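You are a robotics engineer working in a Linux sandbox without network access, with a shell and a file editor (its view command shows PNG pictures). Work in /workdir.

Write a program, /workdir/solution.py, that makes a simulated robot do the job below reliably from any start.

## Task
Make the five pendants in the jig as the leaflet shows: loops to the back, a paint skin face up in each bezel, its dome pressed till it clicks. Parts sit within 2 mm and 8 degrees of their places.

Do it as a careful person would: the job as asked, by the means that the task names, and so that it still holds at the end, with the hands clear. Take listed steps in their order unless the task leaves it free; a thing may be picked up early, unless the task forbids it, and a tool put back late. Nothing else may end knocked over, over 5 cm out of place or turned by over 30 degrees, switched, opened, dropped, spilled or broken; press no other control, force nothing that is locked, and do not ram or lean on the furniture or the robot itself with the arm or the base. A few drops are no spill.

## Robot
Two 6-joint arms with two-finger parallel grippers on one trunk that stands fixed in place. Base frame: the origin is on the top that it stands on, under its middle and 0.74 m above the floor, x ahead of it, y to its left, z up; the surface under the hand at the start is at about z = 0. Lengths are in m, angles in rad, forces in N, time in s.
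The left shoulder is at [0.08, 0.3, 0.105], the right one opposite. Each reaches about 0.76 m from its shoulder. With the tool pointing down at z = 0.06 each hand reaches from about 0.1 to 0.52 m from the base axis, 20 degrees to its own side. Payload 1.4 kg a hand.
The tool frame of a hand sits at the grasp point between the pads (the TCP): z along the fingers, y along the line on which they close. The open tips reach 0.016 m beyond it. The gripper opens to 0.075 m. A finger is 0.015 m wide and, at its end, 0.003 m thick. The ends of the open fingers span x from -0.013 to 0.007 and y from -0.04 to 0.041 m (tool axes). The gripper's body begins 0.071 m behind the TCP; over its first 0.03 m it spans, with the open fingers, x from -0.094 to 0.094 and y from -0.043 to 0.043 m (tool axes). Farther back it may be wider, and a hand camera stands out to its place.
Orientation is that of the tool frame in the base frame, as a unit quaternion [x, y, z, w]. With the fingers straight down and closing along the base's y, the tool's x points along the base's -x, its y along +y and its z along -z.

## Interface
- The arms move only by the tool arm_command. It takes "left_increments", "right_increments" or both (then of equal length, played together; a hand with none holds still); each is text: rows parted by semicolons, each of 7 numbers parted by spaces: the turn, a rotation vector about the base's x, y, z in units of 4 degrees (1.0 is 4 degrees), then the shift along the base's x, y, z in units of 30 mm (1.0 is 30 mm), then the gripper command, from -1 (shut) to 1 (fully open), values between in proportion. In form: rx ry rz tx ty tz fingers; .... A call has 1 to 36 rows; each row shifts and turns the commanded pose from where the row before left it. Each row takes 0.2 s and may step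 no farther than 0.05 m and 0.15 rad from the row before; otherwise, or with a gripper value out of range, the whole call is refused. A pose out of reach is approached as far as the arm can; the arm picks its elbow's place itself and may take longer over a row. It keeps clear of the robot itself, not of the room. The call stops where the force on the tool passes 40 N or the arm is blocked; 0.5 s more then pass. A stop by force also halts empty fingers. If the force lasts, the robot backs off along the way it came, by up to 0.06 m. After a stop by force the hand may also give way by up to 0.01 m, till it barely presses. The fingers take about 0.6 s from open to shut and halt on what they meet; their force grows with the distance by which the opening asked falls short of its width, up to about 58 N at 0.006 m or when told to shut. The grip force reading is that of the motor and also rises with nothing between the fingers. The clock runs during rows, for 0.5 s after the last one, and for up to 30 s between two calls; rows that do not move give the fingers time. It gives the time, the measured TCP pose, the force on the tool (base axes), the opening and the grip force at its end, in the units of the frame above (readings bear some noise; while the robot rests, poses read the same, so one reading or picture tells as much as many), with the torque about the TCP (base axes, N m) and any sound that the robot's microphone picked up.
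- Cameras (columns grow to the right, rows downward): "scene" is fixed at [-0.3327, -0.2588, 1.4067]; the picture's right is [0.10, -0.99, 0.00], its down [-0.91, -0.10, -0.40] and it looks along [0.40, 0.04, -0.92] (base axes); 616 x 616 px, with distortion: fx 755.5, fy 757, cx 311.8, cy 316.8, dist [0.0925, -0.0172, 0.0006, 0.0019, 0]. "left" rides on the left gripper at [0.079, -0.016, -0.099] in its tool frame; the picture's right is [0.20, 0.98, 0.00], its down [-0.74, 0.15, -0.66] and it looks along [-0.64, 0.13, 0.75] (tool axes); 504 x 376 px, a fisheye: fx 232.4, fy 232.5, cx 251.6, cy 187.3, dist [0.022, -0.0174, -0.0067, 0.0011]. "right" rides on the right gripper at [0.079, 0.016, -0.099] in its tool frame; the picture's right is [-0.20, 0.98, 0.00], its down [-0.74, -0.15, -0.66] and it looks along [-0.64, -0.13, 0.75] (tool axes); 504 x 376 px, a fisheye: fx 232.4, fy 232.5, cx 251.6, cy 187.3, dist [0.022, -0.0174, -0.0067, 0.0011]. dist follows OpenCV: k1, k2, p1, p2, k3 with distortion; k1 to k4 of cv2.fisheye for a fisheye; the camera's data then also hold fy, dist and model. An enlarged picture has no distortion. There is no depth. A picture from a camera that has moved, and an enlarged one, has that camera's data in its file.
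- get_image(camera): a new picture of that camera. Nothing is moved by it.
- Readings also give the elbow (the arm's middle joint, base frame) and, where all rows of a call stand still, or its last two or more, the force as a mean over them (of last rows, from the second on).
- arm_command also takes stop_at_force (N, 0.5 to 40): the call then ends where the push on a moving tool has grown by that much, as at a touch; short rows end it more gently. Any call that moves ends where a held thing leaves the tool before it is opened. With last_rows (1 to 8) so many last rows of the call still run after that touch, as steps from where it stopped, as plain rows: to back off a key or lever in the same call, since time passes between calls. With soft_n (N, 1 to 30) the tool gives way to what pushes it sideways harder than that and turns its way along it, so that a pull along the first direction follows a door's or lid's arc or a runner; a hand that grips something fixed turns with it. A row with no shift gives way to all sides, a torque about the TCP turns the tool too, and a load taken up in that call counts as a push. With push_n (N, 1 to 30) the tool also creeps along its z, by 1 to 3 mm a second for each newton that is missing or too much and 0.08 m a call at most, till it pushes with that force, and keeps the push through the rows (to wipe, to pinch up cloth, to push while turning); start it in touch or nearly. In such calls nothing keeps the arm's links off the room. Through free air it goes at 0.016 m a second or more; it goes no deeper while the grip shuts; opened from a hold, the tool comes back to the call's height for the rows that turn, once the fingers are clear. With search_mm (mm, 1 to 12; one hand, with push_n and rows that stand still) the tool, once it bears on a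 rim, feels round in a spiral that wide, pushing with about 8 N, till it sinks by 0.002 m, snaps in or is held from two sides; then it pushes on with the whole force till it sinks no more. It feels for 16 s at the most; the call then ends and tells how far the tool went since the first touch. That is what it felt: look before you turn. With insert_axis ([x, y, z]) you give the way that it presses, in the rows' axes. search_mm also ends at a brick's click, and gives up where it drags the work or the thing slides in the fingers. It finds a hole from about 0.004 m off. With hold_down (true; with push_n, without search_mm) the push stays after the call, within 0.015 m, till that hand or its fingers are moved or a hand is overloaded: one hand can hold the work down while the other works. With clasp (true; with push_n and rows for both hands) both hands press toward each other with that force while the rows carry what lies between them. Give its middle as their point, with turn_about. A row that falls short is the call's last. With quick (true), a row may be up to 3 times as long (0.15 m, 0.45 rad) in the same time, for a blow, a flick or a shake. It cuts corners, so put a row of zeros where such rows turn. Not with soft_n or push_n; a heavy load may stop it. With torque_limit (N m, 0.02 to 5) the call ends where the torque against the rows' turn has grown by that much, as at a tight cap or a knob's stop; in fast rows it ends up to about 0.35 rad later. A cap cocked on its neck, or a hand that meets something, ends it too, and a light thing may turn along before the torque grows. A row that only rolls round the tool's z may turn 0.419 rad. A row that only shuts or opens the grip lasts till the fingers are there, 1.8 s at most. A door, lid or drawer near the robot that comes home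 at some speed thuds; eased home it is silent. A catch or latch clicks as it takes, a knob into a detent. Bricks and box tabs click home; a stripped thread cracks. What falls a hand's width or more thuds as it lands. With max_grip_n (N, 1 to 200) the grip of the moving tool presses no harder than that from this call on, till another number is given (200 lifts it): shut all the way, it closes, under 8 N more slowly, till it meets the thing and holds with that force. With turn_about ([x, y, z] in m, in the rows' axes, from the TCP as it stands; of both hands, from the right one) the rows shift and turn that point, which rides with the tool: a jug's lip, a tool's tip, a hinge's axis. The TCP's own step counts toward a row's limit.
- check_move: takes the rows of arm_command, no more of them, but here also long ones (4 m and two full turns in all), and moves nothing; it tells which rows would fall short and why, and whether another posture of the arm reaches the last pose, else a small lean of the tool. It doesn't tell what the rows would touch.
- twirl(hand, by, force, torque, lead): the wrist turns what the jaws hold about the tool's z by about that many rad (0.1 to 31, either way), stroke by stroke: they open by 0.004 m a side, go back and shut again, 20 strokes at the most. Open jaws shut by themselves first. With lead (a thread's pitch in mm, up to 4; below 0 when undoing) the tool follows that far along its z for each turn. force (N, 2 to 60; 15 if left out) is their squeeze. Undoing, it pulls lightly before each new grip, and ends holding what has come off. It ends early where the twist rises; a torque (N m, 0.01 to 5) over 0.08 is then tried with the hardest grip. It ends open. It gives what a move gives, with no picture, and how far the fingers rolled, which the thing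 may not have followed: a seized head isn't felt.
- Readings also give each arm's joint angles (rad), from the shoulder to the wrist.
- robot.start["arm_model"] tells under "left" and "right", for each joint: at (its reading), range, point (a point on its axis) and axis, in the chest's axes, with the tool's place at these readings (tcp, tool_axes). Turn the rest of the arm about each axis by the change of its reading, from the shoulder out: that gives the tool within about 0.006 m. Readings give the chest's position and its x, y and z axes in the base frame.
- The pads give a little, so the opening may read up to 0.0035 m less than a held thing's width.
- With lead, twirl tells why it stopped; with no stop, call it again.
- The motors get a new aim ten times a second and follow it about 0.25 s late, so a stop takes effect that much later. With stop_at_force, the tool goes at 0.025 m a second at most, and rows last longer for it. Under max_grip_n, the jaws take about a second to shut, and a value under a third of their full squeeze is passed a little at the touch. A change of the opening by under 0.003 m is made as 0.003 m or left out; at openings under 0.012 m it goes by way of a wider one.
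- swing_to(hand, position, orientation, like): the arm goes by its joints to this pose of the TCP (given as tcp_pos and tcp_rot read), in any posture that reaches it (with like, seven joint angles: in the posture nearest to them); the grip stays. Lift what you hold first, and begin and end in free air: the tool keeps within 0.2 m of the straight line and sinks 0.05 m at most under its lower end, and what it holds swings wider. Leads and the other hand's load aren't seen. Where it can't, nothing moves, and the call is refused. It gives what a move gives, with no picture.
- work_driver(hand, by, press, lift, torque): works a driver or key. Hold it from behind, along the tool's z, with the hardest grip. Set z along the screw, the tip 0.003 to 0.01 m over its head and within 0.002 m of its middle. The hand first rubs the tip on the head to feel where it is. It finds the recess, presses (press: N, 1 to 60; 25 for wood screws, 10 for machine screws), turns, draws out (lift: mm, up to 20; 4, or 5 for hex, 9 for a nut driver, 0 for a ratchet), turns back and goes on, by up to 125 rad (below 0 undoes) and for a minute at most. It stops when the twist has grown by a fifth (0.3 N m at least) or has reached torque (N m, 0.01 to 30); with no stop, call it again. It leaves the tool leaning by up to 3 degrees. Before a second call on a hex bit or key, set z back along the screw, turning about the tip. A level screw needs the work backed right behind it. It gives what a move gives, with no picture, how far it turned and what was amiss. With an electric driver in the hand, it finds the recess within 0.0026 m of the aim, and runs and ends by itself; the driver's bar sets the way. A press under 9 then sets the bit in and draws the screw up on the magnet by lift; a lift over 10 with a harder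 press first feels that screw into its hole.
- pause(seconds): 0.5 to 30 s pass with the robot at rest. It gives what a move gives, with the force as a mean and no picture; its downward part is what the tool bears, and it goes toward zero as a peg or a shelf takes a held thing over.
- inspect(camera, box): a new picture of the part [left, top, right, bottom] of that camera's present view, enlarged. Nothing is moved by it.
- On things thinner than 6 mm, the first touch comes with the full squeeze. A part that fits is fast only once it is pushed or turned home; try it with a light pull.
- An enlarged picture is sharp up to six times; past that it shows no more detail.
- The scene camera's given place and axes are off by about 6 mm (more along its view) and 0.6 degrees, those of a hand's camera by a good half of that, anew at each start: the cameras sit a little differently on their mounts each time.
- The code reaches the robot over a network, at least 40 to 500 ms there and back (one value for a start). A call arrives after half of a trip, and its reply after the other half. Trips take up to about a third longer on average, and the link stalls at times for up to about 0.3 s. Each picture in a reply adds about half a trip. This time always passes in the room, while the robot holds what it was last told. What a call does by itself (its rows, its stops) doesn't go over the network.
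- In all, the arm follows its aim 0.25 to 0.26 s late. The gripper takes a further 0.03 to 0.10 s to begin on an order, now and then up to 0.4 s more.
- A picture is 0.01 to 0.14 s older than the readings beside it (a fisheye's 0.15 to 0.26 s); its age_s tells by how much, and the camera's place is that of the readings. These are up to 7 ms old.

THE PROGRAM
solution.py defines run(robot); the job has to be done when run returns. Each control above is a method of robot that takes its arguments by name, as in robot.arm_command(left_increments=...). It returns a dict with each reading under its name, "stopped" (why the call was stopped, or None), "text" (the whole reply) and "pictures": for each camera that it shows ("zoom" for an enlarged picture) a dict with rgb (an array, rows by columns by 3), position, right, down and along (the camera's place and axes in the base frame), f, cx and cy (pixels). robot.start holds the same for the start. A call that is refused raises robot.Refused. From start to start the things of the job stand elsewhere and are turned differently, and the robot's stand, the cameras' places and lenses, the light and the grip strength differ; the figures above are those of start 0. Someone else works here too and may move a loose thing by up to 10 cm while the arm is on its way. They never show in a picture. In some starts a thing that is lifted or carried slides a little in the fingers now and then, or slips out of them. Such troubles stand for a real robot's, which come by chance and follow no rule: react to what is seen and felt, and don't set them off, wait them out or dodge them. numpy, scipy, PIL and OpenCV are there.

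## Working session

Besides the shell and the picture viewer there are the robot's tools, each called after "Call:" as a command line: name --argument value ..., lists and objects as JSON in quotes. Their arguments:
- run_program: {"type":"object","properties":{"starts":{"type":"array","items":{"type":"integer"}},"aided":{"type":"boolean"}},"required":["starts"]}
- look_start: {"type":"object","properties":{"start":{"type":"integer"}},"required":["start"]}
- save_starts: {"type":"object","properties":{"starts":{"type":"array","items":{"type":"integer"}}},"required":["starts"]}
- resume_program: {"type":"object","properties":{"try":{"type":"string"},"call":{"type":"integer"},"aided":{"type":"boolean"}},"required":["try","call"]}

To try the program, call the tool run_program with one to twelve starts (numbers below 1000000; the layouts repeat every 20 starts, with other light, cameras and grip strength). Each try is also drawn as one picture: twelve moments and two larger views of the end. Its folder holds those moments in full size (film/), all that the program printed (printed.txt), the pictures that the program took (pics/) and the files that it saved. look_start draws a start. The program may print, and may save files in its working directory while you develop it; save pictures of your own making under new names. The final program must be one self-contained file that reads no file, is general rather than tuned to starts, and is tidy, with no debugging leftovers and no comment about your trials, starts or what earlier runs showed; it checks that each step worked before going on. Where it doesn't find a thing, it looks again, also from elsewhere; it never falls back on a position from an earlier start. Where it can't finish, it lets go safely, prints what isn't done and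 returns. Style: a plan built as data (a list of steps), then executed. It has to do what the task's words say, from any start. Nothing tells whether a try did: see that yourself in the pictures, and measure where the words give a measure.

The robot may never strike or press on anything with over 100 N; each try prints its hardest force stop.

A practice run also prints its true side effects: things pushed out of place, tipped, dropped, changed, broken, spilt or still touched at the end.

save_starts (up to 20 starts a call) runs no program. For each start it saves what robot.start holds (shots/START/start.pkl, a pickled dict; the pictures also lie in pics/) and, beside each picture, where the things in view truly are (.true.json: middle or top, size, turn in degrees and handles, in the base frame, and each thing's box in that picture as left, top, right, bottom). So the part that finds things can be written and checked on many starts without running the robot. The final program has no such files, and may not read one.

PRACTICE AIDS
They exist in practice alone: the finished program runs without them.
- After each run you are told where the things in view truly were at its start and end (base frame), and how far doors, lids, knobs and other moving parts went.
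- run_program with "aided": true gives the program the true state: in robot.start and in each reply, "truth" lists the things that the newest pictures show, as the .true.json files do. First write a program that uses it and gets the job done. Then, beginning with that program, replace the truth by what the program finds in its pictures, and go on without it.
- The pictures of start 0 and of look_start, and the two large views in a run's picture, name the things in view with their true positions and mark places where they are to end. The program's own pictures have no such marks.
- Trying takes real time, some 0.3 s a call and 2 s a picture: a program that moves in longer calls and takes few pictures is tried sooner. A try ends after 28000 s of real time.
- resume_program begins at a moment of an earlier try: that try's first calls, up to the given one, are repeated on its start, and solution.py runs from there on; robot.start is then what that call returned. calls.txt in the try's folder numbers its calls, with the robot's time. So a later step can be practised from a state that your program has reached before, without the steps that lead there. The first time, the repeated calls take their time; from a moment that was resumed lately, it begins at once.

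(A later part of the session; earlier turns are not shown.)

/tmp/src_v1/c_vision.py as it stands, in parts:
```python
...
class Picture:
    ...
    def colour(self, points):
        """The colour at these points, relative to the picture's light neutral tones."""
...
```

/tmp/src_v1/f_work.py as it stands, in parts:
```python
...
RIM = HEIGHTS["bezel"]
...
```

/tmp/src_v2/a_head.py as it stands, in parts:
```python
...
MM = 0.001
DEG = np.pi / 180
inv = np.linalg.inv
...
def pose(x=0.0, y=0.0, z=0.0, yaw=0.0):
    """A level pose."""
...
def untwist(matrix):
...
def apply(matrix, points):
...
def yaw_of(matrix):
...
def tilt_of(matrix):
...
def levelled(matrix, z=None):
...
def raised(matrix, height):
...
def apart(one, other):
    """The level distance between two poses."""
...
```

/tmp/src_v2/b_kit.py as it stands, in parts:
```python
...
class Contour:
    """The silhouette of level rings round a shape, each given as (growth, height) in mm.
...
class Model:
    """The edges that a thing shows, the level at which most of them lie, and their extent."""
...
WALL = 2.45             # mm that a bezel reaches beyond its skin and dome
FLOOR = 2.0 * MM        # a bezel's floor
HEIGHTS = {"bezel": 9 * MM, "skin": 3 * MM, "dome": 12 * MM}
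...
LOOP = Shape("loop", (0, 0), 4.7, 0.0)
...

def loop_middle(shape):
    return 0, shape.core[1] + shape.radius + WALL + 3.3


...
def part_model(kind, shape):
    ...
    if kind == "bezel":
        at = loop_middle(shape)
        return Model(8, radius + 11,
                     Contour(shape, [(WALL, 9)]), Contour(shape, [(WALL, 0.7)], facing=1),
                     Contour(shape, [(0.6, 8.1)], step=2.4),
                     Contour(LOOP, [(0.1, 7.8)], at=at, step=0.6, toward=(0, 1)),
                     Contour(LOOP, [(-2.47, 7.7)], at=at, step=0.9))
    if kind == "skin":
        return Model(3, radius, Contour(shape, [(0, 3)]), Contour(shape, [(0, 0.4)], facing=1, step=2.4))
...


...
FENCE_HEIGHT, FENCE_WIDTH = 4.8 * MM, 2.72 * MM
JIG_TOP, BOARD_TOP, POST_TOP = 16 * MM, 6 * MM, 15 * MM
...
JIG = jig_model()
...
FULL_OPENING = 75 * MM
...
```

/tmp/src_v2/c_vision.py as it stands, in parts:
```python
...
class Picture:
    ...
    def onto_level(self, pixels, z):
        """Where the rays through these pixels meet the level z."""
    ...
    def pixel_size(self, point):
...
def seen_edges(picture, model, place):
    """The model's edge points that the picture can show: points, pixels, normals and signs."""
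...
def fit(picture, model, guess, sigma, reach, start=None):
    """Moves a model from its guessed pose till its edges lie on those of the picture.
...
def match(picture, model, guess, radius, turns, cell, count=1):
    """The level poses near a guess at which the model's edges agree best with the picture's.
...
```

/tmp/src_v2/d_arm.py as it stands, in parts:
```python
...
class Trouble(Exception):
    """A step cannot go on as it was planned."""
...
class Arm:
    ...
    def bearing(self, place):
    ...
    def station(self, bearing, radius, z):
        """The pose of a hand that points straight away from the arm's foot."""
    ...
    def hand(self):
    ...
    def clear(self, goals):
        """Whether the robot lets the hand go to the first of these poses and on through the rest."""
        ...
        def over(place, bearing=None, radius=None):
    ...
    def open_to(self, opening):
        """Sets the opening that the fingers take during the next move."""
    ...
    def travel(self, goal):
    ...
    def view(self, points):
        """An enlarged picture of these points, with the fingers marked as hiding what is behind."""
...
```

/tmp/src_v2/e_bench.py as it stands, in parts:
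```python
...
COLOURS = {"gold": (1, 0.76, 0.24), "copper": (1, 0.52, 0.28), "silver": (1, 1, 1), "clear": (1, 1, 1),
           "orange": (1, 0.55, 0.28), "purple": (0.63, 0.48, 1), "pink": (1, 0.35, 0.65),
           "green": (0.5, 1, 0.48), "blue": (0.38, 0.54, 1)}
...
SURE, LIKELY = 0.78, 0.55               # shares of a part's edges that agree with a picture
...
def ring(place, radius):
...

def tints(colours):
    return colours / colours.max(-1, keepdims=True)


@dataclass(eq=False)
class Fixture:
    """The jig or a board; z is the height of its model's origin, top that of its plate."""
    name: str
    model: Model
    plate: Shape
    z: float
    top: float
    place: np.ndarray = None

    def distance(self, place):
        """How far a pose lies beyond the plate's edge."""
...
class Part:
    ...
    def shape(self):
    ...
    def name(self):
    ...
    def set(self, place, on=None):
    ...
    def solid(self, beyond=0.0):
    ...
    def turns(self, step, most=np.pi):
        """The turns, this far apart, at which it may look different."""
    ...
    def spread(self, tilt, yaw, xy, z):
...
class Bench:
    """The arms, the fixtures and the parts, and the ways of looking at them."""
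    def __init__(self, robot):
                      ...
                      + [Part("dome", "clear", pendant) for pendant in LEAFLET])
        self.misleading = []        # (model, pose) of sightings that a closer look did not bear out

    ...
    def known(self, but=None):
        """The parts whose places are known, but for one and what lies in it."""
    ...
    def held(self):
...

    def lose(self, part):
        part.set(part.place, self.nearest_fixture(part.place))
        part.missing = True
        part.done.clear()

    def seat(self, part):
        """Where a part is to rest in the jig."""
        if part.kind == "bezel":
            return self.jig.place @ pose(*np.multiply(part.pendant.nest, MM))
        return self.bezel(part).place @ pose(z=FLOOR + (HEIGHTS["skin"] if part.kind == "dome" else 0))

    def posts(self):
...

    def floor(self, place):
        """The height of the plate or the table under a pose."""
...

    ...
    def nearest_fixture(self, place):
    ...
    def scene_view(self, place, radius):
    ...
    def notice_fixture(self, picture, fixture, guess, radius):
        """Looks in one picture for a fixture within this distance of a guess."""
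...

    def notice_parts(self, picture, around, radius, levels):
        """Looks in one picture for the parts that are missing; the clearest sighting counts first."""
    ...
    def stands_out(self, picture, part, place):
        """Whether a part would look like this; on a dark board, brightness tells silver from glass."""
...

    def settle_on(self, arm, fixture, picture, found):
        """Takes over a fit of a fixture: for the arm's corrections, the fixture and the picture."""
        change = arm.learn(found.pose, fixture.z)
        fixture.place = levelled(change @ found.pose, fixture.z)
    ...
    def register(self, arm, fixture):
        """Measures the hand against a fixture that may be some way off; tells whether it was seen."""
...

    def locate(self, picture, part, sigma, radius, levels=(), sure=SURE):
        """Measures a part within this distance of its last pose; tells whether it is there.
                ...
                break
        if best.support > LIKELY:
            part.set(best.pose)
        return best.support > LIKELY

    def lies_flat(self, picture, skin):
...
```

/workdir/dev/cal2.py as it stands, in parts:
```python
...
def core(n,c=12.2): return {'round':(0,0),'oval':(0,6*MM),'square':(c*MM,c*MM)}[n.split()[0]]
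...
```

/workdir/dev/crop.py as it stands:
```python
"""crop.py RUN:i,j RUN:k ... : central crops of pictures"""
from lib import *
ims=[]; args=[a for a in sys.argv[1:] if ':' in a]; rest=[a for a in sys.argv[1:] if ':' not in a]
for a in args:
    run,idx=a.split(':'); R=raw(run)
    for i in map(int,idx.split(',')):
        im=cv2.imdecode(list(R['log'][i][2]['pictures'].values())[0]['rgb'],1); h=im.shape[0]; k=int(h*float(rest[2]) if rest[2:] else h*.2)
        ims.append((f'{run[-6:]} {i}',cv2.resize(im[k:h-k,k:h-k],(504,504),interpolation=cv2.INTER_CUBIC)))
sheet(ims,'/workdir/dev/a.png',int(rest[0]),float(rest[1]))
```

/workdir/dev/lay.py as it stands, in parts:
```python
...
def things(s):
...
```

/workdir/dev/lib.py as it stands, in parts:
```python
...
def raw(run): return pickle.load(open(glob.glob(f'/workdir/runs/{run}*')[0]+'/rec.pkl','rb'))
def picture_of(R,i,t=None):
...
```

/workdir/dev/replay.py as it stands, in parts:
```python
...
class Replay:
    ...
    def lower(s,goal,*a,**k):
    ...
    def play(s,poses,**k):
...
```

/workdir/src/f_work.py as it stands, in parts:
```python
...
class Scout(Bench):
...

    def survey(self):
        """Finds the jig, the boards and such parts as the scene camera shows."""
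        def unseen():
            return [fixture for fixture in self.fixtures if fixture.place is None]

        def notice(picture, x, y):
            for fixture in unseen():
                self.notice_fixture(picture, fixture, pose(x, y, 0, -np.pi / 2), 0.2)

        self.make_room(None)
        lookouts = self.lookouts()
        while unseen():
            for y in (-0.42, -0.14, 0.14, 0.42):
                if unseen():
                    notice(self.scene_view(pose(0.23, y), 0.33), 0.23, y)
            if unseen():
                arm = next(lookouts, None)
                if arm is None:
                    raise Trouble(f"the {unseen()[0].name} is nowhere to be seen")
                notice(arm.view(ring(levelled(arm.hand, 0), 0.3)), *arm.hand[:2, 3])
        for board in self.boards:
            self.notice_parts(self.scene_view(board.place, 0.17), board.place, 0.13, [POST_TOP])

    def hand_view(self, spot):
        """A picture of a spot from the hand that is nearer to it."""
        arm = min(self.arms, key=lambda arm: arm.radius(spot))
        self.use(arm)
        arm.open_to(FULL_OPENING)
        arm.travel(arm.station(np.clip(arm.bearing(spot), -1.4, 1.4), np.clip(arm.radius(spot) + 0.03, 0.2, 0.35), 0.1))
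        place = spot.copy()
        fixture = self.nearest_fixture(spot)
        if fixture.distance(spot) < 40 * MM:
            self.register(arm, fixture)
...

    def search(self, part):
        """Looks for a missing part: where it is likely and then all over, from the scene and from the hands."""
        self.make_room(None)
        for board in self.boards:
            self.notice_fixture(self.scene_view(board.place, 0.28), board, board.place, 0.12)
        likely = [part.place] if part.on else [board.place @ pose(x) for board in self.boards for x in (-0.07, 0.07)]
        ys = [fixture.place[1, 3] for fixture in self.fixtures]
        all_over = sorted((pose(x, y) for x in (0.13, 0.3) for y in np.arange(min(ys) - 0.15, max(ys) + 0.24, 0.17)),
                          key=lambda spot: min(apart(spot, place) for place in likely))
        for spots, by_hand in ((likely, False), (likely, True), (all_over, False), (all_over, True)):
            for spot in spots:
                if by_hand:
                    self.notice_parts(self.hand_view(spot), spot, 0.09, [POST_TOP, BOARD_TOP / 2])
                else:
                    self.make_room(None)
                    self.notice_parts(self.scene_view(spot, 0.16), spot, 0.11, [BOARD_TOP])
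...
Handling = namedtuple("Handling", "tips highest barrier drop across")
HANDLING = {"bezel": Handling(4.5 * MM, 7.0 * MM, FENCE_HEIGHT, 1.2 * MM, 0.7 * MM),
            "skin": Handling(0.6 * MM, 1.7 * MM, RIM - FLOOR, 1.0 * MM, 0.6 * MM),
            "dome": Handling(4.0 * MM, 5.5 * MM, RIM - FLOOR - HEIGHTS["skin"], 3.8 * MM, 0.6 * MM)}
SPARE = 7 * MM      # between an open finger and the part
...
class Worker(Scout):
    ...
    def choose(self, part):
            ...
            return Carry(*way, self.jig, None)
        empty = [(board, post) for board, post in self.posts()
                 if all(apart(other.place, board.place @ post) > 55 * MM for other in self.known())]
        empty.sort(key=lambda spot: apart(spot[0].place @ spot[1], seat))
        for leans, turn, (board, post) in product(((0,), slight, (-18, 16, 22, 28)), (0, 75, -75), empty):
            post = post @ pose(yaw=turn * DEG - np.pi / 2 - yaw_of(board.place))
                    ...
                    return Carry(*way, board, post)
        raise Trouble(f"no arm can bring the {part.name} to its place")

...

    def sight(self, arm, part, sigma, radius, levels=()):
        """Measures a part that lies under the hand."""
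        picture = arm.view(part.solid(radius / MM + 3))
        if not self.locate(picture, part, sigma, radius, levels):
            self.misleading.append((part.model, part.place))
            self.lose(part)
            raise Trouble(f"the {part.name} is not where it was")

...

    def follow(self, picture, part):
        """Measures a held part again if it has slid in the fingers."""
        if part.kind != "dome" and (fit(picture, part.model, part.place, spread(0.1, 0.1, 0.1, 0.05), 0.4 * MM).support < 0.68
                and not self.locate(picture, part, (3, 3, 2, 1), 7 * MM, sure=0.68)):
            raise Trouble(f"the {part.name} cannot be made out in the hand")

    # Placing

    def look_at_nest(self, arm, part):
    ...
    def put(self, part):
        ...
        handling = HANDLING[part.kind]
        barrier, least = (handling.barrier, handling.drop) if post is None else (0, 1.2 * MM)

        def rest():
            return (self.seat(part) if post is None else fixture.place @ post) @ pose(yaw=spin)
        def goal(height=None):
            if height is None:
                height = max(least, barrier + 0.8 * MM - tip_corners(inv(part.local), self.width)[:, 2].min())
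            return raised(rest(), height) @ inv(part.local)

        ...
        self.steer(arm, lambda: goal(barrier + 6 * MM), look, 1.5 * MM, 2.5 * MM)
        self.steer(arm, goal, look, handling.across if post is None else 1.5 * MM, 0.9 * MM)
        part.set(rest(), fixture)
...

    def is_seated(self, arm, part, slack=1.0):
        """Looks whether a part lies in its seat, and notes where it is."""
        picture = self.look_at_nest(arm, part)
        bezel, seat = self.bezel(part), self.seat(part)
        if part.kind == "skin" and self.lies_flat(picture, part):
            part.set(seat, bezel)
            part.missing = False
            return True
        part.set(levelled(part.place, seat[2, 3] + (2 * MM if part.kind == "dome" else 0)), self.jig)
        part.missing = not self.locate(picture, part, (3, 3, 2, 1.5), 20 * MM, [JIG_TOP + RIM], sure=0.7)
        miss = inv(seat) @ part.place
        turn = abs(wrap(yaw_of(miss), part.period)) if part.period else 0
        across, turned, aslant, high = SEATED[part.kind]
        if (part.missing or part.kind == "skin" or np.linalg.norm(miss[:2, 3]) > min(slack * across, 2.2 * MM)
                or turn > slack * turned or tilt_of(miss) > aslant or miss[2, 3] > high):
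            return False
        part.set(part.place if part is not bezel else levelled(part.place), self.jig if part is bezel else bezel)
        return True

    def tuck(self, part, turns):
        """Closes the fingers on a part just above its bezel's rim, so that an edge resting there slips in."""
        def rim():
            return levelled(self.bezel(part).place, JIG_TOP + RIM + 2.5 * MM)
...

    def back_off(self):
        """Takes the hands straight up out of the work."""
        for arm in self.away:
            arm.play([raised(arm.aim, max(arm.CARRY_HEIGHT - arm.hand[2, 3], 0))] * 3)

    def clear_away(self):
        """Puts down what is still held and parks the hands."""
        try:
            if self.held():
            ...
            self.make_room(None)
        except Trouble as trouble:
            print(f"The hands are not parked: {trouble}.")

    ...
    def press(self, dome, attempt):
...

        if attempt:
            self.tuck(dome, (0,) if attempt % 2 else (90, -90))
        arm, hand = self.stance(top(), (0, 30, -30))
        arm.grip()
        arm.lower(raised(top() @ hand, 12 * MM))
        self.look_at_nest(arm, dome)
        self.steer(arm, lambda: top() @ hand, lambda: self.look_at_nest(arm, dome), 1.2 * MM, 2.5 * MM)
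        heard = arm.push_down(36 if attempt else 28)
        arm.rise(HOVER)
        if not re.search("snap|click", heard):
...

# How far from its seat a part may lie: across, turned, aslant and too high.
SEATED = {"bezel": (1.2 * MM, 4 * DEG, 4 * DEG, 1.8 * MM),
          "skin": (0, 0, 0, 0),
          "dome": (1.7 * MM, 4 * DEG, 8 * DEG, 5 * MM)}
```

```bash
cd /workdir; cat > dev/ed.py <<'E'
import re
def sub(f,a,b):
    f='/workdir/src/'+f; s=open(f).read(); assert s.count(a)==1,(f,s.count(a),a); open(f,'w').write(s.replace(a,b))
def method(f,name,new,indent='    '):
    """replace the def `name` (up to the next line with the same or smaller indent)"""
    f='/workdir/src/'+f; s=open(f).read()
    m=re.findall(r'^%sdef %s\(.*?(?=^\n*(?:%s\S|\S)|\Z)'%(indent,name,indent),s,re.S|re.M) if False else None
    L=s.split('\n'); at=[i for i,l in enumerate(L) if l.startswith(f'{indent}def {name}(')]; assert len(at)==1,(name,at)
    i=at[0]; j=i+1
    while j<len(L) and (not L[j].strip() or L[j].startswith(indent+' ')): j+=1
    while not L[j-1].strip(): j-=1
    new=new.strip('\n').split('\n') if new.strip() else []
    if not new: j+=1
    open(f,'w').write('\n'.join(L[:i]+new+L[j:]))
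E
cd dev; python3 - <<'E'
from ed import *
sub('b_kit.py','''def loop_middle(shape):
    return 0, shape.core[1] + shape.radius + WALL + 3.3
''','''@cache
def loop_model(shape):
    at = 0, shape.core[1] + shape.radius + WALL + 3.3
    return Model(7.8, at[1] + LOOP.radius, Contour(LOOP, [(0.1, 7.8)], at=at, step=0.6, toward=(0, 1)),
                 Contour(LOOP, [(-2.47, 7.7)], at=at, step=0.9))
''')
sub('b_kit.py','''        at = loop_middle(shape)
        return Model(8, radius + 11,
                     Contour(shape, [(WALL, 9)]), Contour(shape, [(WALL, 0.7)], facing=1),
                     Contour(shape, [(0.6, 8.1)], step=2.4),
                     Contour(LOOP, [(0.1, 7.8)], at=at, step=0.6, toward=(0, 1)),
                     Contour(LOOP, [(-2.47, 7.7)], at=at, step=0.9))
''','''        return Model(8, radius + 11, Contour(shape, [(WALL, 9)]), Contour(shape, [(WALL, 0.7)], facing=1),
                     Contour(shape, [(0.6, 8.1)], step=2.4), *loop_model(shape).lines)
''')
method('d_arm.py','learn','''
    def learn(self, seen, known):
        """Corrects the readings by a thing whose turn and height are known; gives the correction."""
        before = self.hand
        truly = known @ inv(seen) @ before
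        self.slant = apply(pose(yaw=-self.bearing(self.read)), untwist(truly @ inv(self.read))[:3])
        self.lift = truly[2, 3] - self.read[2, 3]
        return self.hand @ inv(before)
''')
sub('e_bench.py','arm.learn(found.pose, fixture.z)','arm.learn(found.pose, fixture.place)')
method('e_bench.py','notice_parts','''
    def sightings(self, picture, around, radius, levels):
        """What one picture shows near a pose: the part that fits best at each spot, and its pose."""
        candidates = []
        for model, level in product(dict.fromkeys(part.model for part in self.parts), levels):
            alike = [part for part in self.parts if part.model is model]
            guess = pose(*around[:2, 3], level, -np.pi / 2)
            for score, start in match(picture, model, guess, radius, alike[0].turns(6 * DEG), 1.0 * MM, 6):
                part = next((part for part in alike if score > 0.2 and self.stands_out(picture, part, start)), None)
                if part:
                    found = fit(picture, model, start, part.spread(3, 5, 3, 4), 2 * MM)
                    candidates.append((score * found.support, found, part))
        best = []
        for _, found, part in sorted(candidates, key=lambda candidate: -candidate[0]):
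            if found.support > LIKELY and all(apart(found.pose, place) > 25 * MM for _, place in best):
                best.append((part, found.pose))
        return best

    def notice_parts(self, picture, around, radius, levels):
        """Looks in one picture for the parts that are missing."""
        eye = picture.camera[:3, 3]
        for seen, place in self.sightings(picture, around, radius, levels):
            ray = place[:3, 3] - eye
            place = pose(*(eye + ray * (self.level(place) - eye[2]) / ray[2]), yaw_of(place))
            taken = [at for name, at in self.misleading if name == seen.name]
            taken += [other.place for other in self.known() if other.name == seen.name]
            part = next((part for part in self.parts if part.missing and part.name == seen.name), None)
            if part and all(apart(other, place) > 30 * MM for other in taken):
                part.set(place, self.nearest_fixture(place))
                part.missing = False
''')
E
cat > t13.py <<'E'
"""survey pictures against the truth: true and false candidates"""
from lib import *
from lay import things
class Rob:
    def __init__(s,R): s.start=R['start']
for run in sys.argv[1:]:
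    R=raw(run); st=int(run.split('start')[1])%20; B=Bench(Rob(R)); T=things(st)
    if run==sys.argv[1]: print(str(T)[:300])
E
python3 t13.py 017_start1; cat lay.py | head -30
```

```text
[]
import json,glob,numpy as np,pickle
def things(s):
    out={}
    for f in glob.glob(f'shots/{s}/pics/*.true.json'):
        for t in json.load(open(f))['things']:
            out[(t['name'],tuple(t['centre']))]=t
    return list(out.values())
if __name__=='__main__':
  sizes=set()
  for s in range(20):
    T=things(s); row=[]
    for t in T:
        sizes.add((t['name'],tuple(t['size'])))
        if t['name']=='leaflet': lf=t; continue
        x,y,_=t['centre']; rr=np.hypot(x-.06,y+.3); rl=np.hypot(x-.06,y-.3)
        n=''.join(w[0] for w in t['name'].split()[::len(t['name'].split())-1])
        side=-.3 if rr<rl else .3
        if min(rr,rl)<.17: row.append('%s near r%.2f az%d yaw%d'%(n,min(rr,rl),np.degrees(np.arctan2(y-side,x-.06)),t['yaw']+90))
    ys=[t['centre'][1] for t in T if t['name']!='leaflet']
    st=pickle.load(open(f'shots/{s}/start.pkl','rb'))
    print(s,len(T),'leaf',lf['centre'][:2],lf['yaw'],'y %.2f..%.2f'%(min(ys),max(ys)),np.round(st['left_tcp_pos'],2),np.round(st['right_tcp_pos'],2),row)
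  print(sorted(sizes))
```

```bash
cd /workdir/dev; export OMP_NUM_THREADS=1; sed -i "s#glob.glob(f'shots/#glob.glob(f'/workdir/shots/#" lay.py; cat > t13.py <<'E'
"""survey pictures against the truth: true and false candidates"""
from lib import *
from lay import things
class Rob:
    def __init__(s,R): s.start=R['start']
f0=fit; seen={}
def fit(*a,**k):
    f=f0(*a,**k); seen[f.pose.tobytes()]=f; return f
for run in sys.argv[1:]:
    R=raw(run); st=int(run.split('start')[1])%20; B=Bench(Rob(R)); T=[t for t in things(st) if t['name']!='leaflet']
    for i,(n,k,r) in enumerate(R['log'][:12]):
        if n=='inspect' and k['camera']=='scene' and k['box'][2]-k['box'][0]<260:
            p=picture_of(R,i); c=p.onto_level(np.array([[308.,308.]]),0)[0]; t0=time.time()
            out=[]
            for part,place in B.sightings(p,pose(*c),0.13,[POST_TOP]):
                t=min(T,key=lambda t:np.hypot(*(t['centre'][:2]-place[:2,3]))); d=np.hypot(*(t['centre'][:2]-place[:2,3]))
                ok=d<.035 and part.kind in t['name'] and part.shape.name in t['name']
                out.append(('' if ok else '!!')+'%s%s%s %.2f'%(part.colour[:2],part.shape.name[0].upper(),part.kind[0],seen[place.tobytes()].support))
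            print(run,i,'%.0fs'%(time.time()-t0),' '.join(out))
E
python3 t13.py 013_start7 016_start7 016_start3 017_start1 017_start9 010_start17 010_start9 009_start4 2>&1 | tail -30
```

```text
Traceback (most recent call last):
  File "/workdir/dev/t13.py", line 18, in <module>
    out.append(('' if ok else '!!')+'%s%s%s %.2f'%(part.colour[:2],part.shape.name[0].upper(),part.kind[0],seen[place.tobytes()].support))
                                                                                                           ~~~~^^^^^^^^^^^^^^^^^
KeyError: b'*\xf9\xc9\x00\xddB\x1c\xbfY\xe0\xf6\x8f)\xf9\xef?\xee\x92\x02M(\xea\xa4\xbf\x8d\xf7X\x1e\xfc\xe4\xd1?S\xb4\xfe\xcd\xe2\xff\xef\xbf\xcd\x87\xa9\xd8/A\x1c?\x17\x11\xe2|\xc6\x9bu?z\xae\x04\x8cy\xfd\xcd\xbf\x01\x95\xceY\xc6\x9bu?g\x88\x93M(\xea\xa4?\xae\x94\xf5]\x0c\xf9\xef?\x96Hxj\r\xf4\x8e?\x00\x00\x00\x00\x00\x00\x00\x00\x00\x00\x00\x00\x00\x00\x00\x00\x00\x00\x00\x00\x00\x00\x00\x00\x00\x00\x00\x00\x00\x00\xf0?'
```

```bash
cd /workdir/dev; export OMP_NUM_THREADS=1; sed -i 's/^for run in sys.argv/import lib; lib.fit=fit\nfor run in sys.argv/' t13.py; python3 t13.py 013_start7 016_start7 016_start3 017_start1 017_start9 010_start17 010_start9 009_start4 2>&1 | tail -30 | cut -c1-250
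```

```text
016_start3 5 4s piRs 0.97 clSd 0.81
016_start3 6 4s puSs 0.94 coOb 0.92 goRb 0.88 blRs 0.87 grOs 0.86 goSb 0.83 siSb 0.77 siRb 0.77
017_start1 4 5s clRd 0.70 clOd 0.59
017_start1 5 4s puSs 1.00 blRs 0.97 grOs 0.97 coOb 0.82 goSb 0.81 goRb 0.78 siSb 0.72 siRb 0.69
017_start9 4 4s clOd 0.98 orSs 0.90 piRs 0.88 clRd 0.84 clSd 0.88 clRd 0.80 clSd 0.85
017_start9 5 4s goSb 0.95 coOb 0.96 blRs 0.79
Traceback (most recent call last):
  File "/workdir/dev/t13.py", line 11, in <module>
    R=raw(run); st=int(run.split('start')[1])%20; B=Bench(Rob(R)); T=[t for t in things(st) if t['name']!='leaflet']
  File "/workdir/dev/lib.py", line 21, in raw
    def raw(run): return pickle.load(open(glob.glob(f'/workdir/runs/{run}*')[0]+'/rec.pkl','rb'))
                                     ~~~~^^^^^^^^^^^^^^^^^^^^^^^^^^^^^^^^^^^^^^^^^^^^^^^^^^^^^^^
FileNotFoundError: [Errno 2] No such file or directory: '/workdir/runs/009_start4/rec.pkl'
```

```bash
cd /workdir/dev; export OMP_NUM_THREADS=1; python3 - <<'E'
from lib import *
for run in ('016_start7','016_start3','015_start7','013_start7'):
    R=raw(run); print(run,[(i,k['box'][2]-k['box'][0]) for i,(n,k,r) in enumerate(R['log'][:12]) if n=='inspect' and k['camera']=='scene'])
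E
python3 crop.py 016_start3:5,6 016_start7:4,5 4 0.8 0.001
```

```text
016_start7 [(2, 388), (3, 411), (4, 438), (5, 491), (8, 388), (9, 411), (10, 438), (11, 491)]
016_start3 [(2, 397), (3, 372), (4, 357), (5, 197), (6, 180)]
015_start7 [(2, 388), (3, 411), (4, 438), (5, 491), (8, 388), (9, 411), (10, 438), (11, 491)]
013_start7 [(2, 388), (3, 411), (4, 438), (5, 491), (8, 388), (9, 411), (10, 438), (11, 491)]
```

View /workdir/dev/a.png

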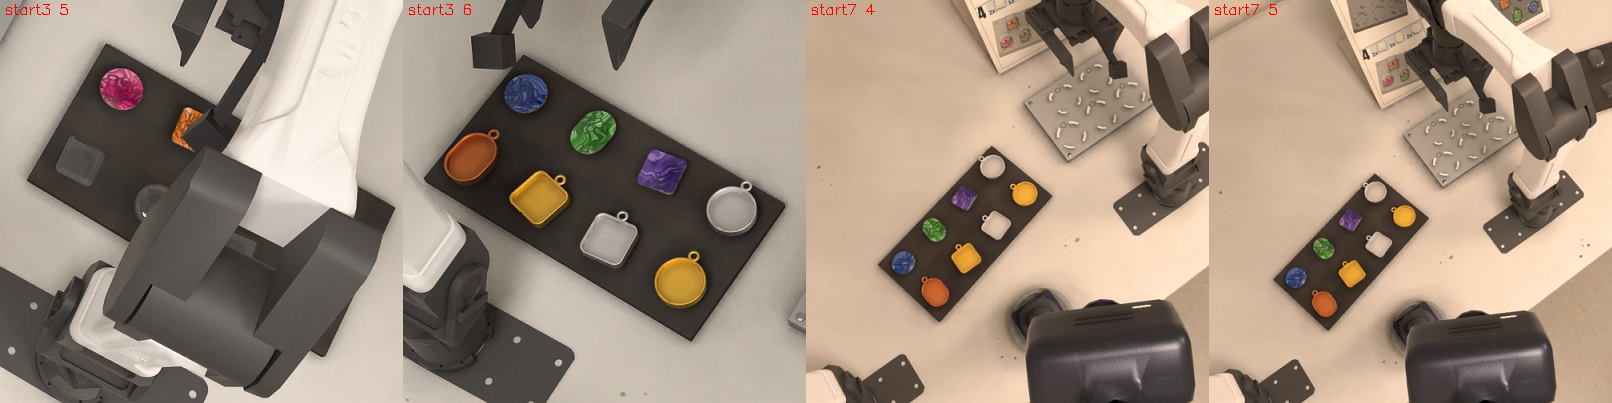

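```bash
cd /workdir/dev; python3 - <<'E'
from ed import *
# ---- bench
sub('e_bench.py','''        self.misleading = []        # (model, pose) of sightings''','''        self.misleading = []        # (name, pose) of sightings''')
method('e_bench.py','lose','''
    def lose(self, part):
        part.set(part.place, self.nearest_fixture(part.place))
        part.missing = True
        part.done.clear()

    def doubt(self, part):
        """Gives up a sighting of a part, so that it is sought elsewhere."""
        self.misleading.append((part.name, part.place))
        self.lose(part)
''')
sub('e_bench.py','''    def floor(self, place):''','''    def bare_posts(self, but=None):
        """The posts near which no part is known to be."""
        return [(board, post) for board, post in self.posts()
                if all(apart(other.place, board.place @ post) > 50 * MM for other in self.known(but))]

    def floor(self, place):''')
sub('e_bench.py','''        if best.support > LIKELY:
            part.set(best.pose)
        return best.support > LIKELY
''','''        if best.support > least:
            part.set(turned_to_loop(picture, part.shape, best.pose) if part.kind == "bezel" else best.pose)
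        return best.support > least
''')
sub('e_bench.py','levels=(), sure=SURE):','levels=(), sure=SURE, least=LIKELY):')
sub('e_bench.py','''def tints(colours):
    return colours / colours.max(-1, keepdims=True)
''','''def tints(colours):
    return colours / colours.max(-1, keepdims=True)


def turned_to_loop(picture, shape, place):
    """A bezel's pose, turned if the picture shows its loop elsewhere."""
    model, sigma = loop_model(shape), spread(0.1, 2, 0.2, 0.1)
    (_, start), = match(picture, model, place, 0, np.arange(0, 2 * np.pi, shape.period or 3 * DEG), 0.5 * MM)
    here, there = (fit(picture, model, guess, sigma, 1 * MM) for guess in (place, start))
    if there.count > 15 and there.support > max(0.6, here.support + 0.2):
        return place @ pose(yaw=yaw_of(inv(place) @ there.pose))
    return place
''')
method('e_bench.py','lies_flat','''
    def band(self, picture, bezel, rings, side=0):
        """The tints on rings in a bezel, all round or on its near (1) or far (-1) side; None if hidden."""
        toward = side * apply(inv(bezel.place), picture.camera[:3, 3])[:2] if side else None
        points = Contour(bezel.shape, rings, toward=toward, cone=0.5).rings.reshape(-1, 3)
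        colours = picture.colours(apply(bezel.place, points))
        if colours is None:
            raise Trouble(f"the {bezel.name} is hidden")
        return tints(colours)

    def vivid_share(self, picture, bezel):
        """How much of a bezel's opening shows bare paint; a dome makes it pale."""
        opening = self.band(picture, bezel, [(-inset, RIM / MM) for inset in (1, 2, 4, 7, 11)])
        return np.mean(opening.min(1) < 0.48)

    def lies_flat(self, picture, skin):
        """Whether a skin's paint covers its bezel's floor up to the far wall, and none of the rim."""
        bezel = self.bezel(skin)
        paint = np.median(self.band(picture, bezel, [(-inset, RIM / MM) for inset in (5, 8, 11)]), 0)
        metal = np.array(COLOURS[bezel.colour])
        floor, rim = (np.mean((band - (paint + metal) / 2) @ (paint - metal) > 0)
                      for band in (self.band(picture, bezel, [(-1.6, (FLOOR + HEIGHTS["skin"]) / MM)], -1),
                                   self.band(picture, bezel, [(1.6, RIM / MM)])))
        return np.linalg.norm(paint - COLOURS[skin.colour]) < 0.4 and floor > 0.8 and rim < 0.08
''')
# ---- work
method('f_work.py','survey','''
    def survey(self):
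        """Finds the jig, the boards and the parts; the hands look where the scene camera cannot."""
        def unseen():
            return [fixture for fixture in self.fixtures if fixture.place is None]

        def notice(picture, x, y):
            for fixture in unseen():
                self.notice_fixture(picture, fixture, pose(x, y, 0, -np.pi / 2), 0.2)

        self.make_room(None)
        lookouts = self.lookouts()
        while unseen():
            for y in (-0.42, -0.14, 0.14, 0.42):
                if unseen():
                    notice(self.scene_view(pose(0.23, y), 0.33), 0.23, y)
            if unseen():
                arm = next(lookouts, None)
                if arm is None:
                    raise Trouble(f"the {unseen()[0].name} is nowhere to be seen")
                notice(arm.view(ring(levelled(arm.hand, 0), 0.3)), *arm.hand[:2, 3])
        for board in self.boards:
            self.notice_parts(self.scene_view(board.place, 0.17), board.place, 0.13, [POST_TOP])
        for spot in self.bare_spots():
            if len(self.known()) < len(self.parts):
                self.look_over(spot)

    def bare_spots(self):
        """The middles of those halves of the boards that have bare posts, the barest first."""
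        halves = Counter((board, np.sign(post[0, 3])) for board, post in self.bare_posts())
        return [board.place @ pose(70 * MM * side) for (board, side), _ in halves.most_common()]
''')
method('f_work.py','hand_view','''
    def look_over(self, spot):
        """Looks for missing parts round a spot with the hand that is nearer to it."""
        arm = min(self.arms, key=lambda arm: arm.radius(spot) + 0.05 * (arm not in self.away))
        self.use(arm)
        arm.open_to(FULL_OPENING)
        bearing, radius = np.clip(arm.bearing(spot), -1.4, 1.4), np.clip(arm.radius(spot) + 0.03, 0.2, 0.35)
        arm.travel(arm.station(bearing, radius, 0.1))
        fixture = self.nearest_fixture(spot)
        if fixture.distance(spot) < 40 * MM and not self.register(arm, fixture):
            self.notice_fixture(arm.view(ring(levelled(spot, 0), 0.3)), fixture, fixture.place, 0.12)
            self.register(arm, fixture)
        self.notice_parts(arm.view(ring(levelled(spot, 0), 0.13)), spot, 0.1, [POST_TOP, BOARD_TOP / 2])

    def look_from_scene(self, spot):
        self.make_room(None)
        fixture = self.nearest_fixture(spot)
        self.notice_fixture(self.scene_view(fixture.place, 0.28), fixture, fixture.place, 0.12)
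        self.notice_parts(self.scene_view(spot, 0.16), spot, 0.11, [BOARD_TOP])
''')
method('f_work.py','search','''
    def search(self, part):
        """Looks for a missing part: where it is likely and then all over."""
        likely = [part.place] if part.on else self.bare_spots()
        ys = [fixture.place[1, 3] for fixture in self.fixtures]
        all_over = [pose(x, y) for x in (0.13, 0.3) for y in np.arange(min(ys) - 0.15, max(ys) + 0.24, 0.16)]
        all_over.sort(key=lambda spot: min((apart(spot, place) for place in likely), default=0))
        for look, spots in ((self.look_over, likely), (self.look_from_scene, all_over), (self.look_over, all_over)):
            for spot in spots:
                look(spot)
                if not part.missing:
                    return
        self.misleading.clear()
        raise Trouble(f"the {part.name} is nowhere to be seen")
''')
sub('f_work.py','''        empty = [(board, post) for board, post in self.posts()
                 if all(apart(other.place, board.place @ post) > 55 * MM for other in self.known())]
        empty.sort(key=lambda spot: apart(spot[0].place @ spot[1], seat))
''','''        empty = sorted(self.bare_posts(), key=lambda spot: apart(spot[0].place @ spot[1], seat))
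''')
sub('f_work.py','''        raise Trouble(f"no arm can bring the {part.name} to its place")''','''        self.doubt(part)
        raise Trouble(f"no arm can bring the {part.name} to its place")''')
method('f_work.py','sight','''
    def sight(self, arm, part, sigma, radius, levels=()):
        """Measures a part that lies under the hand."""
        if not self.locate(arm.view(part.solid(radius / MM + 3)), part, sigma, radius, levels, least=0.62):
            self.doubt(part)
            raise Trouble(f"the {part.name} is not where it was")
''')
method('f_work.py','follow','''
    def follow(self, picture, part):
        """Measures a held part again if it has slid in the fingers; a dome is too faint for that."""
        if part.kind == "dome" or fit(picture, part.model, part.place, spread(0.1, 0.1, 0.1, 0.05), 0.4 * MM).support > 0.68:
            return
        if not self.locate(picture, part, (3, 3, 2, 1), 7 * MM, sure=0.68):
            raise Trouble(f"the {part.name} cannot be made out in the hand")
''')
sub('f_work.py','''                height = max(least, barrier + 0.8 * MM - tip_corners(inv(part.local), self.width)[:, 2].min())
''','''                height = max(least, barrier + 1.3 * MM - tip_corners(inv(part.local), self.width)[:, 2].min())
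''')
sub('f_work.py','''handling.across if post is None else 1.5 * MM, 0.9 * MM)''','''handling.across if post is None else 1.5 * MM, 1.4 * MM)''')
sub('f_work.py','''(0, 1.2 * MM)

        def rest''','''(0, 1.7 * MM)

        def rest''')
sub('f_work.py','''HANDLING = {"bezel": Handling(4.5 * MM, 7.0 * MM, FENCE_HEIGHT, 1.2 * MM, 0.7 * MM),
            "skin": Handling(0.6 * MM, 1.7 * MM, RIM - FLOOR, 1.0 * MM, 0.6 * MM),
            "dome": Handling(4.0 * MM, 5.5 * MM, RIM - FLOOR - HEIGHTS["skin"], 3.8 * MM, 0.6 * MM)}''','''HANDLING = {"bezel": Handling(4.5 * MM, 7.0 * MM, FENCE_HEIGHT, 1.7 * MM, 0.7 * MM),
            "skin": Handling(0.6 * MM, 1.7 * MM, RIM - FLOOR, 1.5 * MM, 0.9 * MM),
            "dome": Handling(4.0 * MM, 5.5 * MM, RIM - FLOOR - HEIGHTS["skin"], 4.5 * MM, 0.9 * MM)}''')
method('f_work.py','is_seated','''
    def is_seated(self, arm, part, slack=1.0):
        """Looks whether a part lies in its seat, and notes where it is."""
        picture = self.look_at_nest(arm, part)
        bezel, seat = self.bezel(part), self.seat(part)
        if (part.kind == "skin" and self.lies_flat(picture, part)
                or part.kind == "dome" and self.vivid_share(picture, bezel) < 0.06):
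            part.set(seat, bezel)
            part.missing = False
            return True
        part.set(levelled(part.place, seat[2, 3]), self.jig)
        if part.kind == "dome":
            self.mask_rims(picture)
        sigma = (0.5, 3, 2, 0.3) if part is bezel else (3, 3, 2, 2)
        part.missing = not self.locate(picture, part, sigma, 20 * MM, [JIG_TOP + RIM], sure=0.7)
        miss = inv(seat) @ part.place
        if (part is not bezel or part.missing or np.linalg.norm(miss[:2, 3]) > min(slack * 1.2 * MM, 2.2 * MM)
                or abs(yaw_of(miss)) > slack * 4 * DEG or tilt_of(miss) > 4 * DEG or miss[2, 3] > 1.8 * MM):
            return False
        part.set(levelled(part.place, JIG_TOP))
        return True
''')
sub('e_bench.py','''    def settle_on(self''','''    def mask_rims(self, picture):
        """Hides the edges of the bezels, the fences and the marks, which would pass for a dome's."""
        for model, place in [(JIG, self.jig.place)] + [(part.model, part.place) for part in self.known()
                                                       if part.kind == "bezel"]:
            radius = int(0.9 * MM / picture.pixel_size(place[:3, 3])) + 1
            for pixel in seen_edges(picture, model, place)[1]:
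                cv2.circle(picture.hidden, pixel.round().astype(int).tolist(), radius, 1, -1)

    def settle_on(self''')
method('f_work.py','back_off','''
    def back_off(self):
        """Takes the hands straight up out of the work."""
        if self.held() and self.held().on.opening < self.width - 8 * MM:
            self.lose(self.held())
        for arm in self.away:
            arm.play([raised(arm.aim, max(arm.CARRY_HEIGHT - arm.hand[2, 3], 0))] * 3)
''')
sub('f_work.py','''        arm.lower(raised(top() @ hand, 12 * MM))
        self.look_at_nest(arm, dome)
''','''        arm.lower(raised(top() @ hand, 12 * MM))
        if attempt:
            self.register(arm, self.jig)
        self.look_at_nest(arm, dome)
''')
sub('f_work.py','''        if attempt:
            self.tuck(dome, (0,) if attempt % 2 else (90, -90))
''','''        if attempt > 1:
            self.tuck(dome, (0,) if attempt % 2 else (90, -90))
''')
s=open('/workdir/src/f_work.py').read(); s=s[:s.index('\n\n# How far from its seat a part may lie')]; open('/workdir/src/f_work.py','w').write(s)
sub('g_plan.py','''        except Trouble as trouble:
            print(f"To {step''','''        except (Trouble, worker.robot.Refused) as trouble:
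            print(f"To {step''')
E
cd ..; python3 dev/build.py; tail -5 src/f_work.py
```

```text
1648 lines
    def check(self, bezel, attempt):
        """Looks whether a finished pendant still sits well in its nest."""
        if not self.is_seated(self.visit(bezel), bezel, 1.2 + 0.15 * attempt):
            bezel.done.clear()
            raise Trouble(f"the {bezel.name} has shifted in its nest")
```

Call:
run_program --starts '[0,2,6,8]'

```text
start 0: the program ran to its end; ended at 955 s after 501 calls; force stops 0; side effects: none; picture: runs/018_start0/film.png
truly, at the start (base frame, m): round bezel middle [0.184, -0.075, 0.02], turned -101.0 degrees; round paint skin middle [0.204, -0.432, 0.016], turned -93.0 degrees; oval bezel middle [0.253, 0.122, 0.02], turned -115.0 degrees; oval paint skin middle [0.296, 0.034, 0.016], turned -114.0 degrees; round bezel middle [0.254, -0.1, 0.02], turned -105.0 degrees; round paint skin middle [0.319, 0.1, 0.016], turned -109.0 degrees; square bezel middle [0.207, -0.009, 0.02], turned -102.0 degrees; square paint skin middle [0.213, -0.501, 0.016], turned -78.0 degrees; square bezel middle [0.229, 0.056, 0.02], turned -121.0 degrees; square paint skin middle [0.273, -0.032, 0.016], turned -99.0 degrees; round glass dome middle [0.139, -0.51, 0.021], turned -91.0 degrees; oval glass dome middle [0.222, -0.571, 0.021], turned -87.0 degrees; round glass dome middle [0.157, -0.649, 0.021], turned -83.0 degrees; square glass dome middle [0.131, -0.441, 0.021], turned -79.0 degrees; square glass dome middle [0.148, -0.58, 0.021], turned -75.0 degrees; leaflet middle [0.506, -0.311, 0.133], turned -98.0 degrees
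truly, at the end (base frame, m): round bezel middle [0.235, -0.216, 0.021], turned -90.0 degrees; round paint skin middle [0.23, -0.216, 0.019], turned -92.0 degrees; oval bezel middle [0.235, -0.28, 0.021], turned -89.0 degrees; oval paint skin middle [0.231, -0.28, 0.019], turned -91.0 degrees; round bezel middle [0.235, -0.344, 0.021], turned -90.0 degrees; round paint skin middle [0.231, -0.344, 0.019], turned -49.0 degrees; square bezel middle [0.297, -0.246, 0.021], turned -89.0 degrees; square paint skin middle [0.293, -0.247, 0.019], turned -90.0 degrees; square bezel middle [0.297, -0.314, 0.021], turned -90.0 degrees; square paint skin middle [0.292, -0.314, 0.019], turned -92.0 degrees; round glass dome middle [0.231, -0.344, 0.027], turned -90.0 degrees; oval glass dome middle [0.231, -0.28, 0.027], turned -91.0 degrees; round glass dome middle [0.23, -0.216, 0.027], turned -80.0 degrees; square glass dome middle [0.292, -0.246, 0.027], turned -90.0 degrees; square glass dome middle [0.292, -0.314, 0.027], turned -90.0 degrees; leaflet middle [0.506, -0.311, 0.133], turned -98.0 degrees

start 2: the program ran to its end; ended at 993 s after 483 calls; force stops 0; side effects: none; picture: runs/018_start2/film.png
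truly, at the start (base frame, m): round bezel middle [0.167, 0.409, 0.02], turned -63.0 degrees; round paint skin middle [0.234, 0.047, 0.016], turned -112.0 degrees; oval bezel middle [0.098, 0.606, 0.02], turned -77.0 degrees; oval paint skin middle [0.187, 0.564, 0.016], turned -76.0 degrees; round bezel middle [0.237, 0.433, 0.02], turned -67.0 degrees; round paint skin middle [0.164, 0.63, 0.016], turned -71.0 degrees; square bezel middle [0.144, 0.475, 0.02], turned -64.0 degrees; square paint skin middle [0.219, -0.022, 0.016], turned -97.0 degrees; square bezel middle [0.121, 0.54, 0.02], turned -83.0 degrees; square paint skin middle [0.21, 0.498, 0.016], turned -61.0 degrees; round glass dome middle [0.147, -0.006, 0.021], turned -110.0 degrees; oval glass dome middle [0.204, -0.09, 0.021], turned -106.0 degrees; round glass dome middle [0.117, -0.143, 0.021], turned -102.0 degrees; square glass dome middle [0.162, 0.063, 0.021], turned -98.0 degrees; square glass dome middle [0.132, -0.074, 0.021], turned -94.0 degrees; leaflet middle [0.515, 0.315, 0.133], turned -96.0 degrees
truly, at the end (base frame, m): round bezel middle [0.235, 0.284, 0.021], turned -90.0 degrees; round paint skin middle [0.23, 0.284, 0.019], turned -113.0 degrees; oval bezel middle [0.235, 0.22, 0.021], turned -90.0 degrees; oval paint skin middle [0.231, 0.221, 0.019], turned -90.0 degrees; round bezel middle [0.234, 0.156, 0.021], turned -89.0 degrees; round paint skin middle [0.23, 0.156, 0.019], turned -64.0 degrees; square bezel middle [0.297, 0.254, 0.021], turned -91.0 degrees; square paint skin middle [0.292, 0.254, 0.019], turned -91.0 degrees; square bezel middle [0.297, 0.186, 0.021], turned -90.0 degrees; square paint skin middle [0.292, 0.186, 0.019], turned -90.0 degrees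; round glass dome middle [0.23, 0.156, 0.027], turned -107.0 degrees; oval glass dome middle [0.231, 0.22, 0.027], turned -91.0 degrees; round glass dome middle [0.231, 0.284, 0.027], turned -103.0 degrees; square glass dome middle [0.293, 0.254, 0.027], turned -90.0 degrees; square glass dome middle [0.293, 0.186, 0.027], turned -90.0 degrees; leaflet middle [0.515, 0.315, 0.133], turned -96.0 degrees
To seat the purple square skin: the left arm was halted: stopped in row 4 (left hand): the held thing left the tool; the commanded pose is now the measured one.

start 6: the program ran to its end; ended at 1054 s after 504 calls; force stops 0; side effects: none; picture: runs/018_start6/film.png
truly, at the start (base frame, m): round bezel middle [0.138, -0.082, 0.02], turned -82.0 degrees; round paint skin middle [0.295, -0.461, 0.016], turned -120.0 degrees; oval bezel middle [0.139, 0.127, 0.02], turned -96.0 degrees; oval paint skin middle [0.209, 0.057, 0.016], turned -95.0 degrees; round bezel middle [0.212, -0.083, 0.02], turned -86.0 degrees; round paint skin middle [0.209, 0.127, 0.016], turned -90.0 degrees; square bezel middle [0.138, -0.012, 0.02], turned -83.0 degrees; square paint skin middle [0.271, -0.527, 0.016], turned -105.0 degrees; square bezel middle [0.139, 0.056, 0.02], turned -102.0 degrees; square paint skin middle [0.208, -0.013, 0.016], turned -80.0 degrees; round glass dome middle [0.202, -0.502, 0.021], turned -118.0 degrees; oval glass dome middle [0.248, -0.593, 0.021], turned -114.0 degrees; round glass dome middle [0.154, -0.634, 0.021], turned -110.0 degrees; square glass dome middle [0.225, -0.436, 0.021], turned -106.0 degrees; square glass dome middle [0.178, -0.568, 0.021], turned -102.0 degrees; leaflet middle [0.501, -0.333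, 0.133], turned -85.0 degrees
truly, at the end (base frame, m): round bezel middle [0.235, -0.216, 0.021], turned -91.0 degrees; round paint skin middle [0.231, -0.217, 0.019], turned -119.0 degrees; oval bezel middle [0.235, -0.28, 0.021], turned -90.0 degrees; oval paint skin middle [0.231, -0.281, 0.019], turned -90.0 degrees; round bezel middle [0.235, -0.344, 0.021], turned -92.0 degrees; round paint skin middle [0.231, -0.345, 0.019], turned -95.0 degrees; square bezel middle [0.297, -0.246, 0.021], turned -91.0 degrees; square paint skin middle [0.292, -0.246, 0.019], turned -91.0 degrees; square bezel middle [0.297, -0.314, 0.021], turned -90.0 degrees; square paint skin middle [0.293, -0.314, 0.019], turned -91.0 degrees; round glass dome middle [0.231, -0.344, 0.027], turned -118.0 degrees; oval glass dome middle [0.231, -0.28, 0.027], turned -90.0 degrees; round glass dome middle [0.231, -0.216, 0.027], turned -111.0 degrees; square glass dome middle [0.293, -0.314, 0.027], turned -90.0 degrees; square glass dome middle [0.293, -0.246, 0.027], turned -91.0 degrees; leaflet middle [0.501, -0.333, 0.133], turned -85.0 degrees
To seat the clear square dome: the right arm was halted: stopped in row 4 (right hand): the held thing left the tool; the commanded pose is now the measured one.

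start 8: the program ran to its end; ended at 859 s after 444 calls; force stops 0; side effects: none; picture: runs/018_start8/film.png
truly, at the start (base frame, m): round bezel middle [0.23, -0.087, 0.02], turned -72.0 degrees; round paint skin middle [0.211, -0.463, 0.016], turned -113.0 degrees; oval bezel middle [0.195, 0.119, 0.02], turned -86.0 degrees; oval paint skin middle [0.275, 0.062, 0.016], turned -85.0 degrees; round bezel middle [0.303, -0.075, 0.02], turned -76.0 degrees; round paint skin middle [0.264, 0.131, 0.016], turned -80.0 degrees; square bezel middle [0.218, -0.018, 0.02], turned -73.0 degrees; square paint skin middle [0.195, -0.531, 0.016], turned -98.0 degrees; square bezel middle [0.207, 0.05, 0.02], turned -92.0 degrees; square paint skin middle [0.287, -0.007, 0.016], turned -70.0 degrees; round glass dome middle [0.123, -0.514, 0.021], turned -111.0 degrees; oval glass dome middle [0.179, -0.6, 0.021], turned -107.0 degrees; round glass dome middle [0.091, -0.65, 0.021], turned -103.0 degrees; square glass dome middle [0.139, -0.446, 0.021], turned -99.0 degrees; square glass dome middle [0.107, -0.582, 0.021], turned -95.0 degrees; leaflet middle [0.492, -0.372, 0.133], turned -82.0 degrees
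truly, at the end (base frame, m): round bezel middle [0.235, -0.216, 0.021], turned -88.0 degrees; round paint skin middle [0.231, -0.216, 0.019], turned -113.0 degrees; oval bezel middle [0.235, -0.28, 0.021], turned -91.0 degrees; oval paint skin middle [0.23, -0.28, 0.019], turned -91.0 degrees; round bezel middle [0.235, -0.344, 0.021], turned -91.0 degrees; round paint skin middle [0.231, -0.344, 0.019], turned -66.0 degrees; square bezel middle [0.297, -0.246, 0.021], turned -91.0 degrees; square paint skin middle [0.293, -0.246, 0.019], turned -93.0 degrees; square bezel middle [0.297, -0.314, 0.021], turned -90.0 degrees; square paint skin middle [0.293, -0.314, 0.019], turned -91.0 degrees; round glass dome middle [0.231, -0.344, 0.027], turned -112.0 degrees; oval glass dome middle [0.23, -0.28, 0.027], turned -92.0 degrees; round glass dome middle [0.231, -0.216, 0.027], turned -103.0 degrees; square glass dome middle [0.293, -0.314, 0.027], turned -90.0 degrees; square glass dome middle [0.293, -0.246, 0.027], turned -91.0 degrees; leaflet middle [0.492, -0.372, 0.133], turned -82.0 degrees
```

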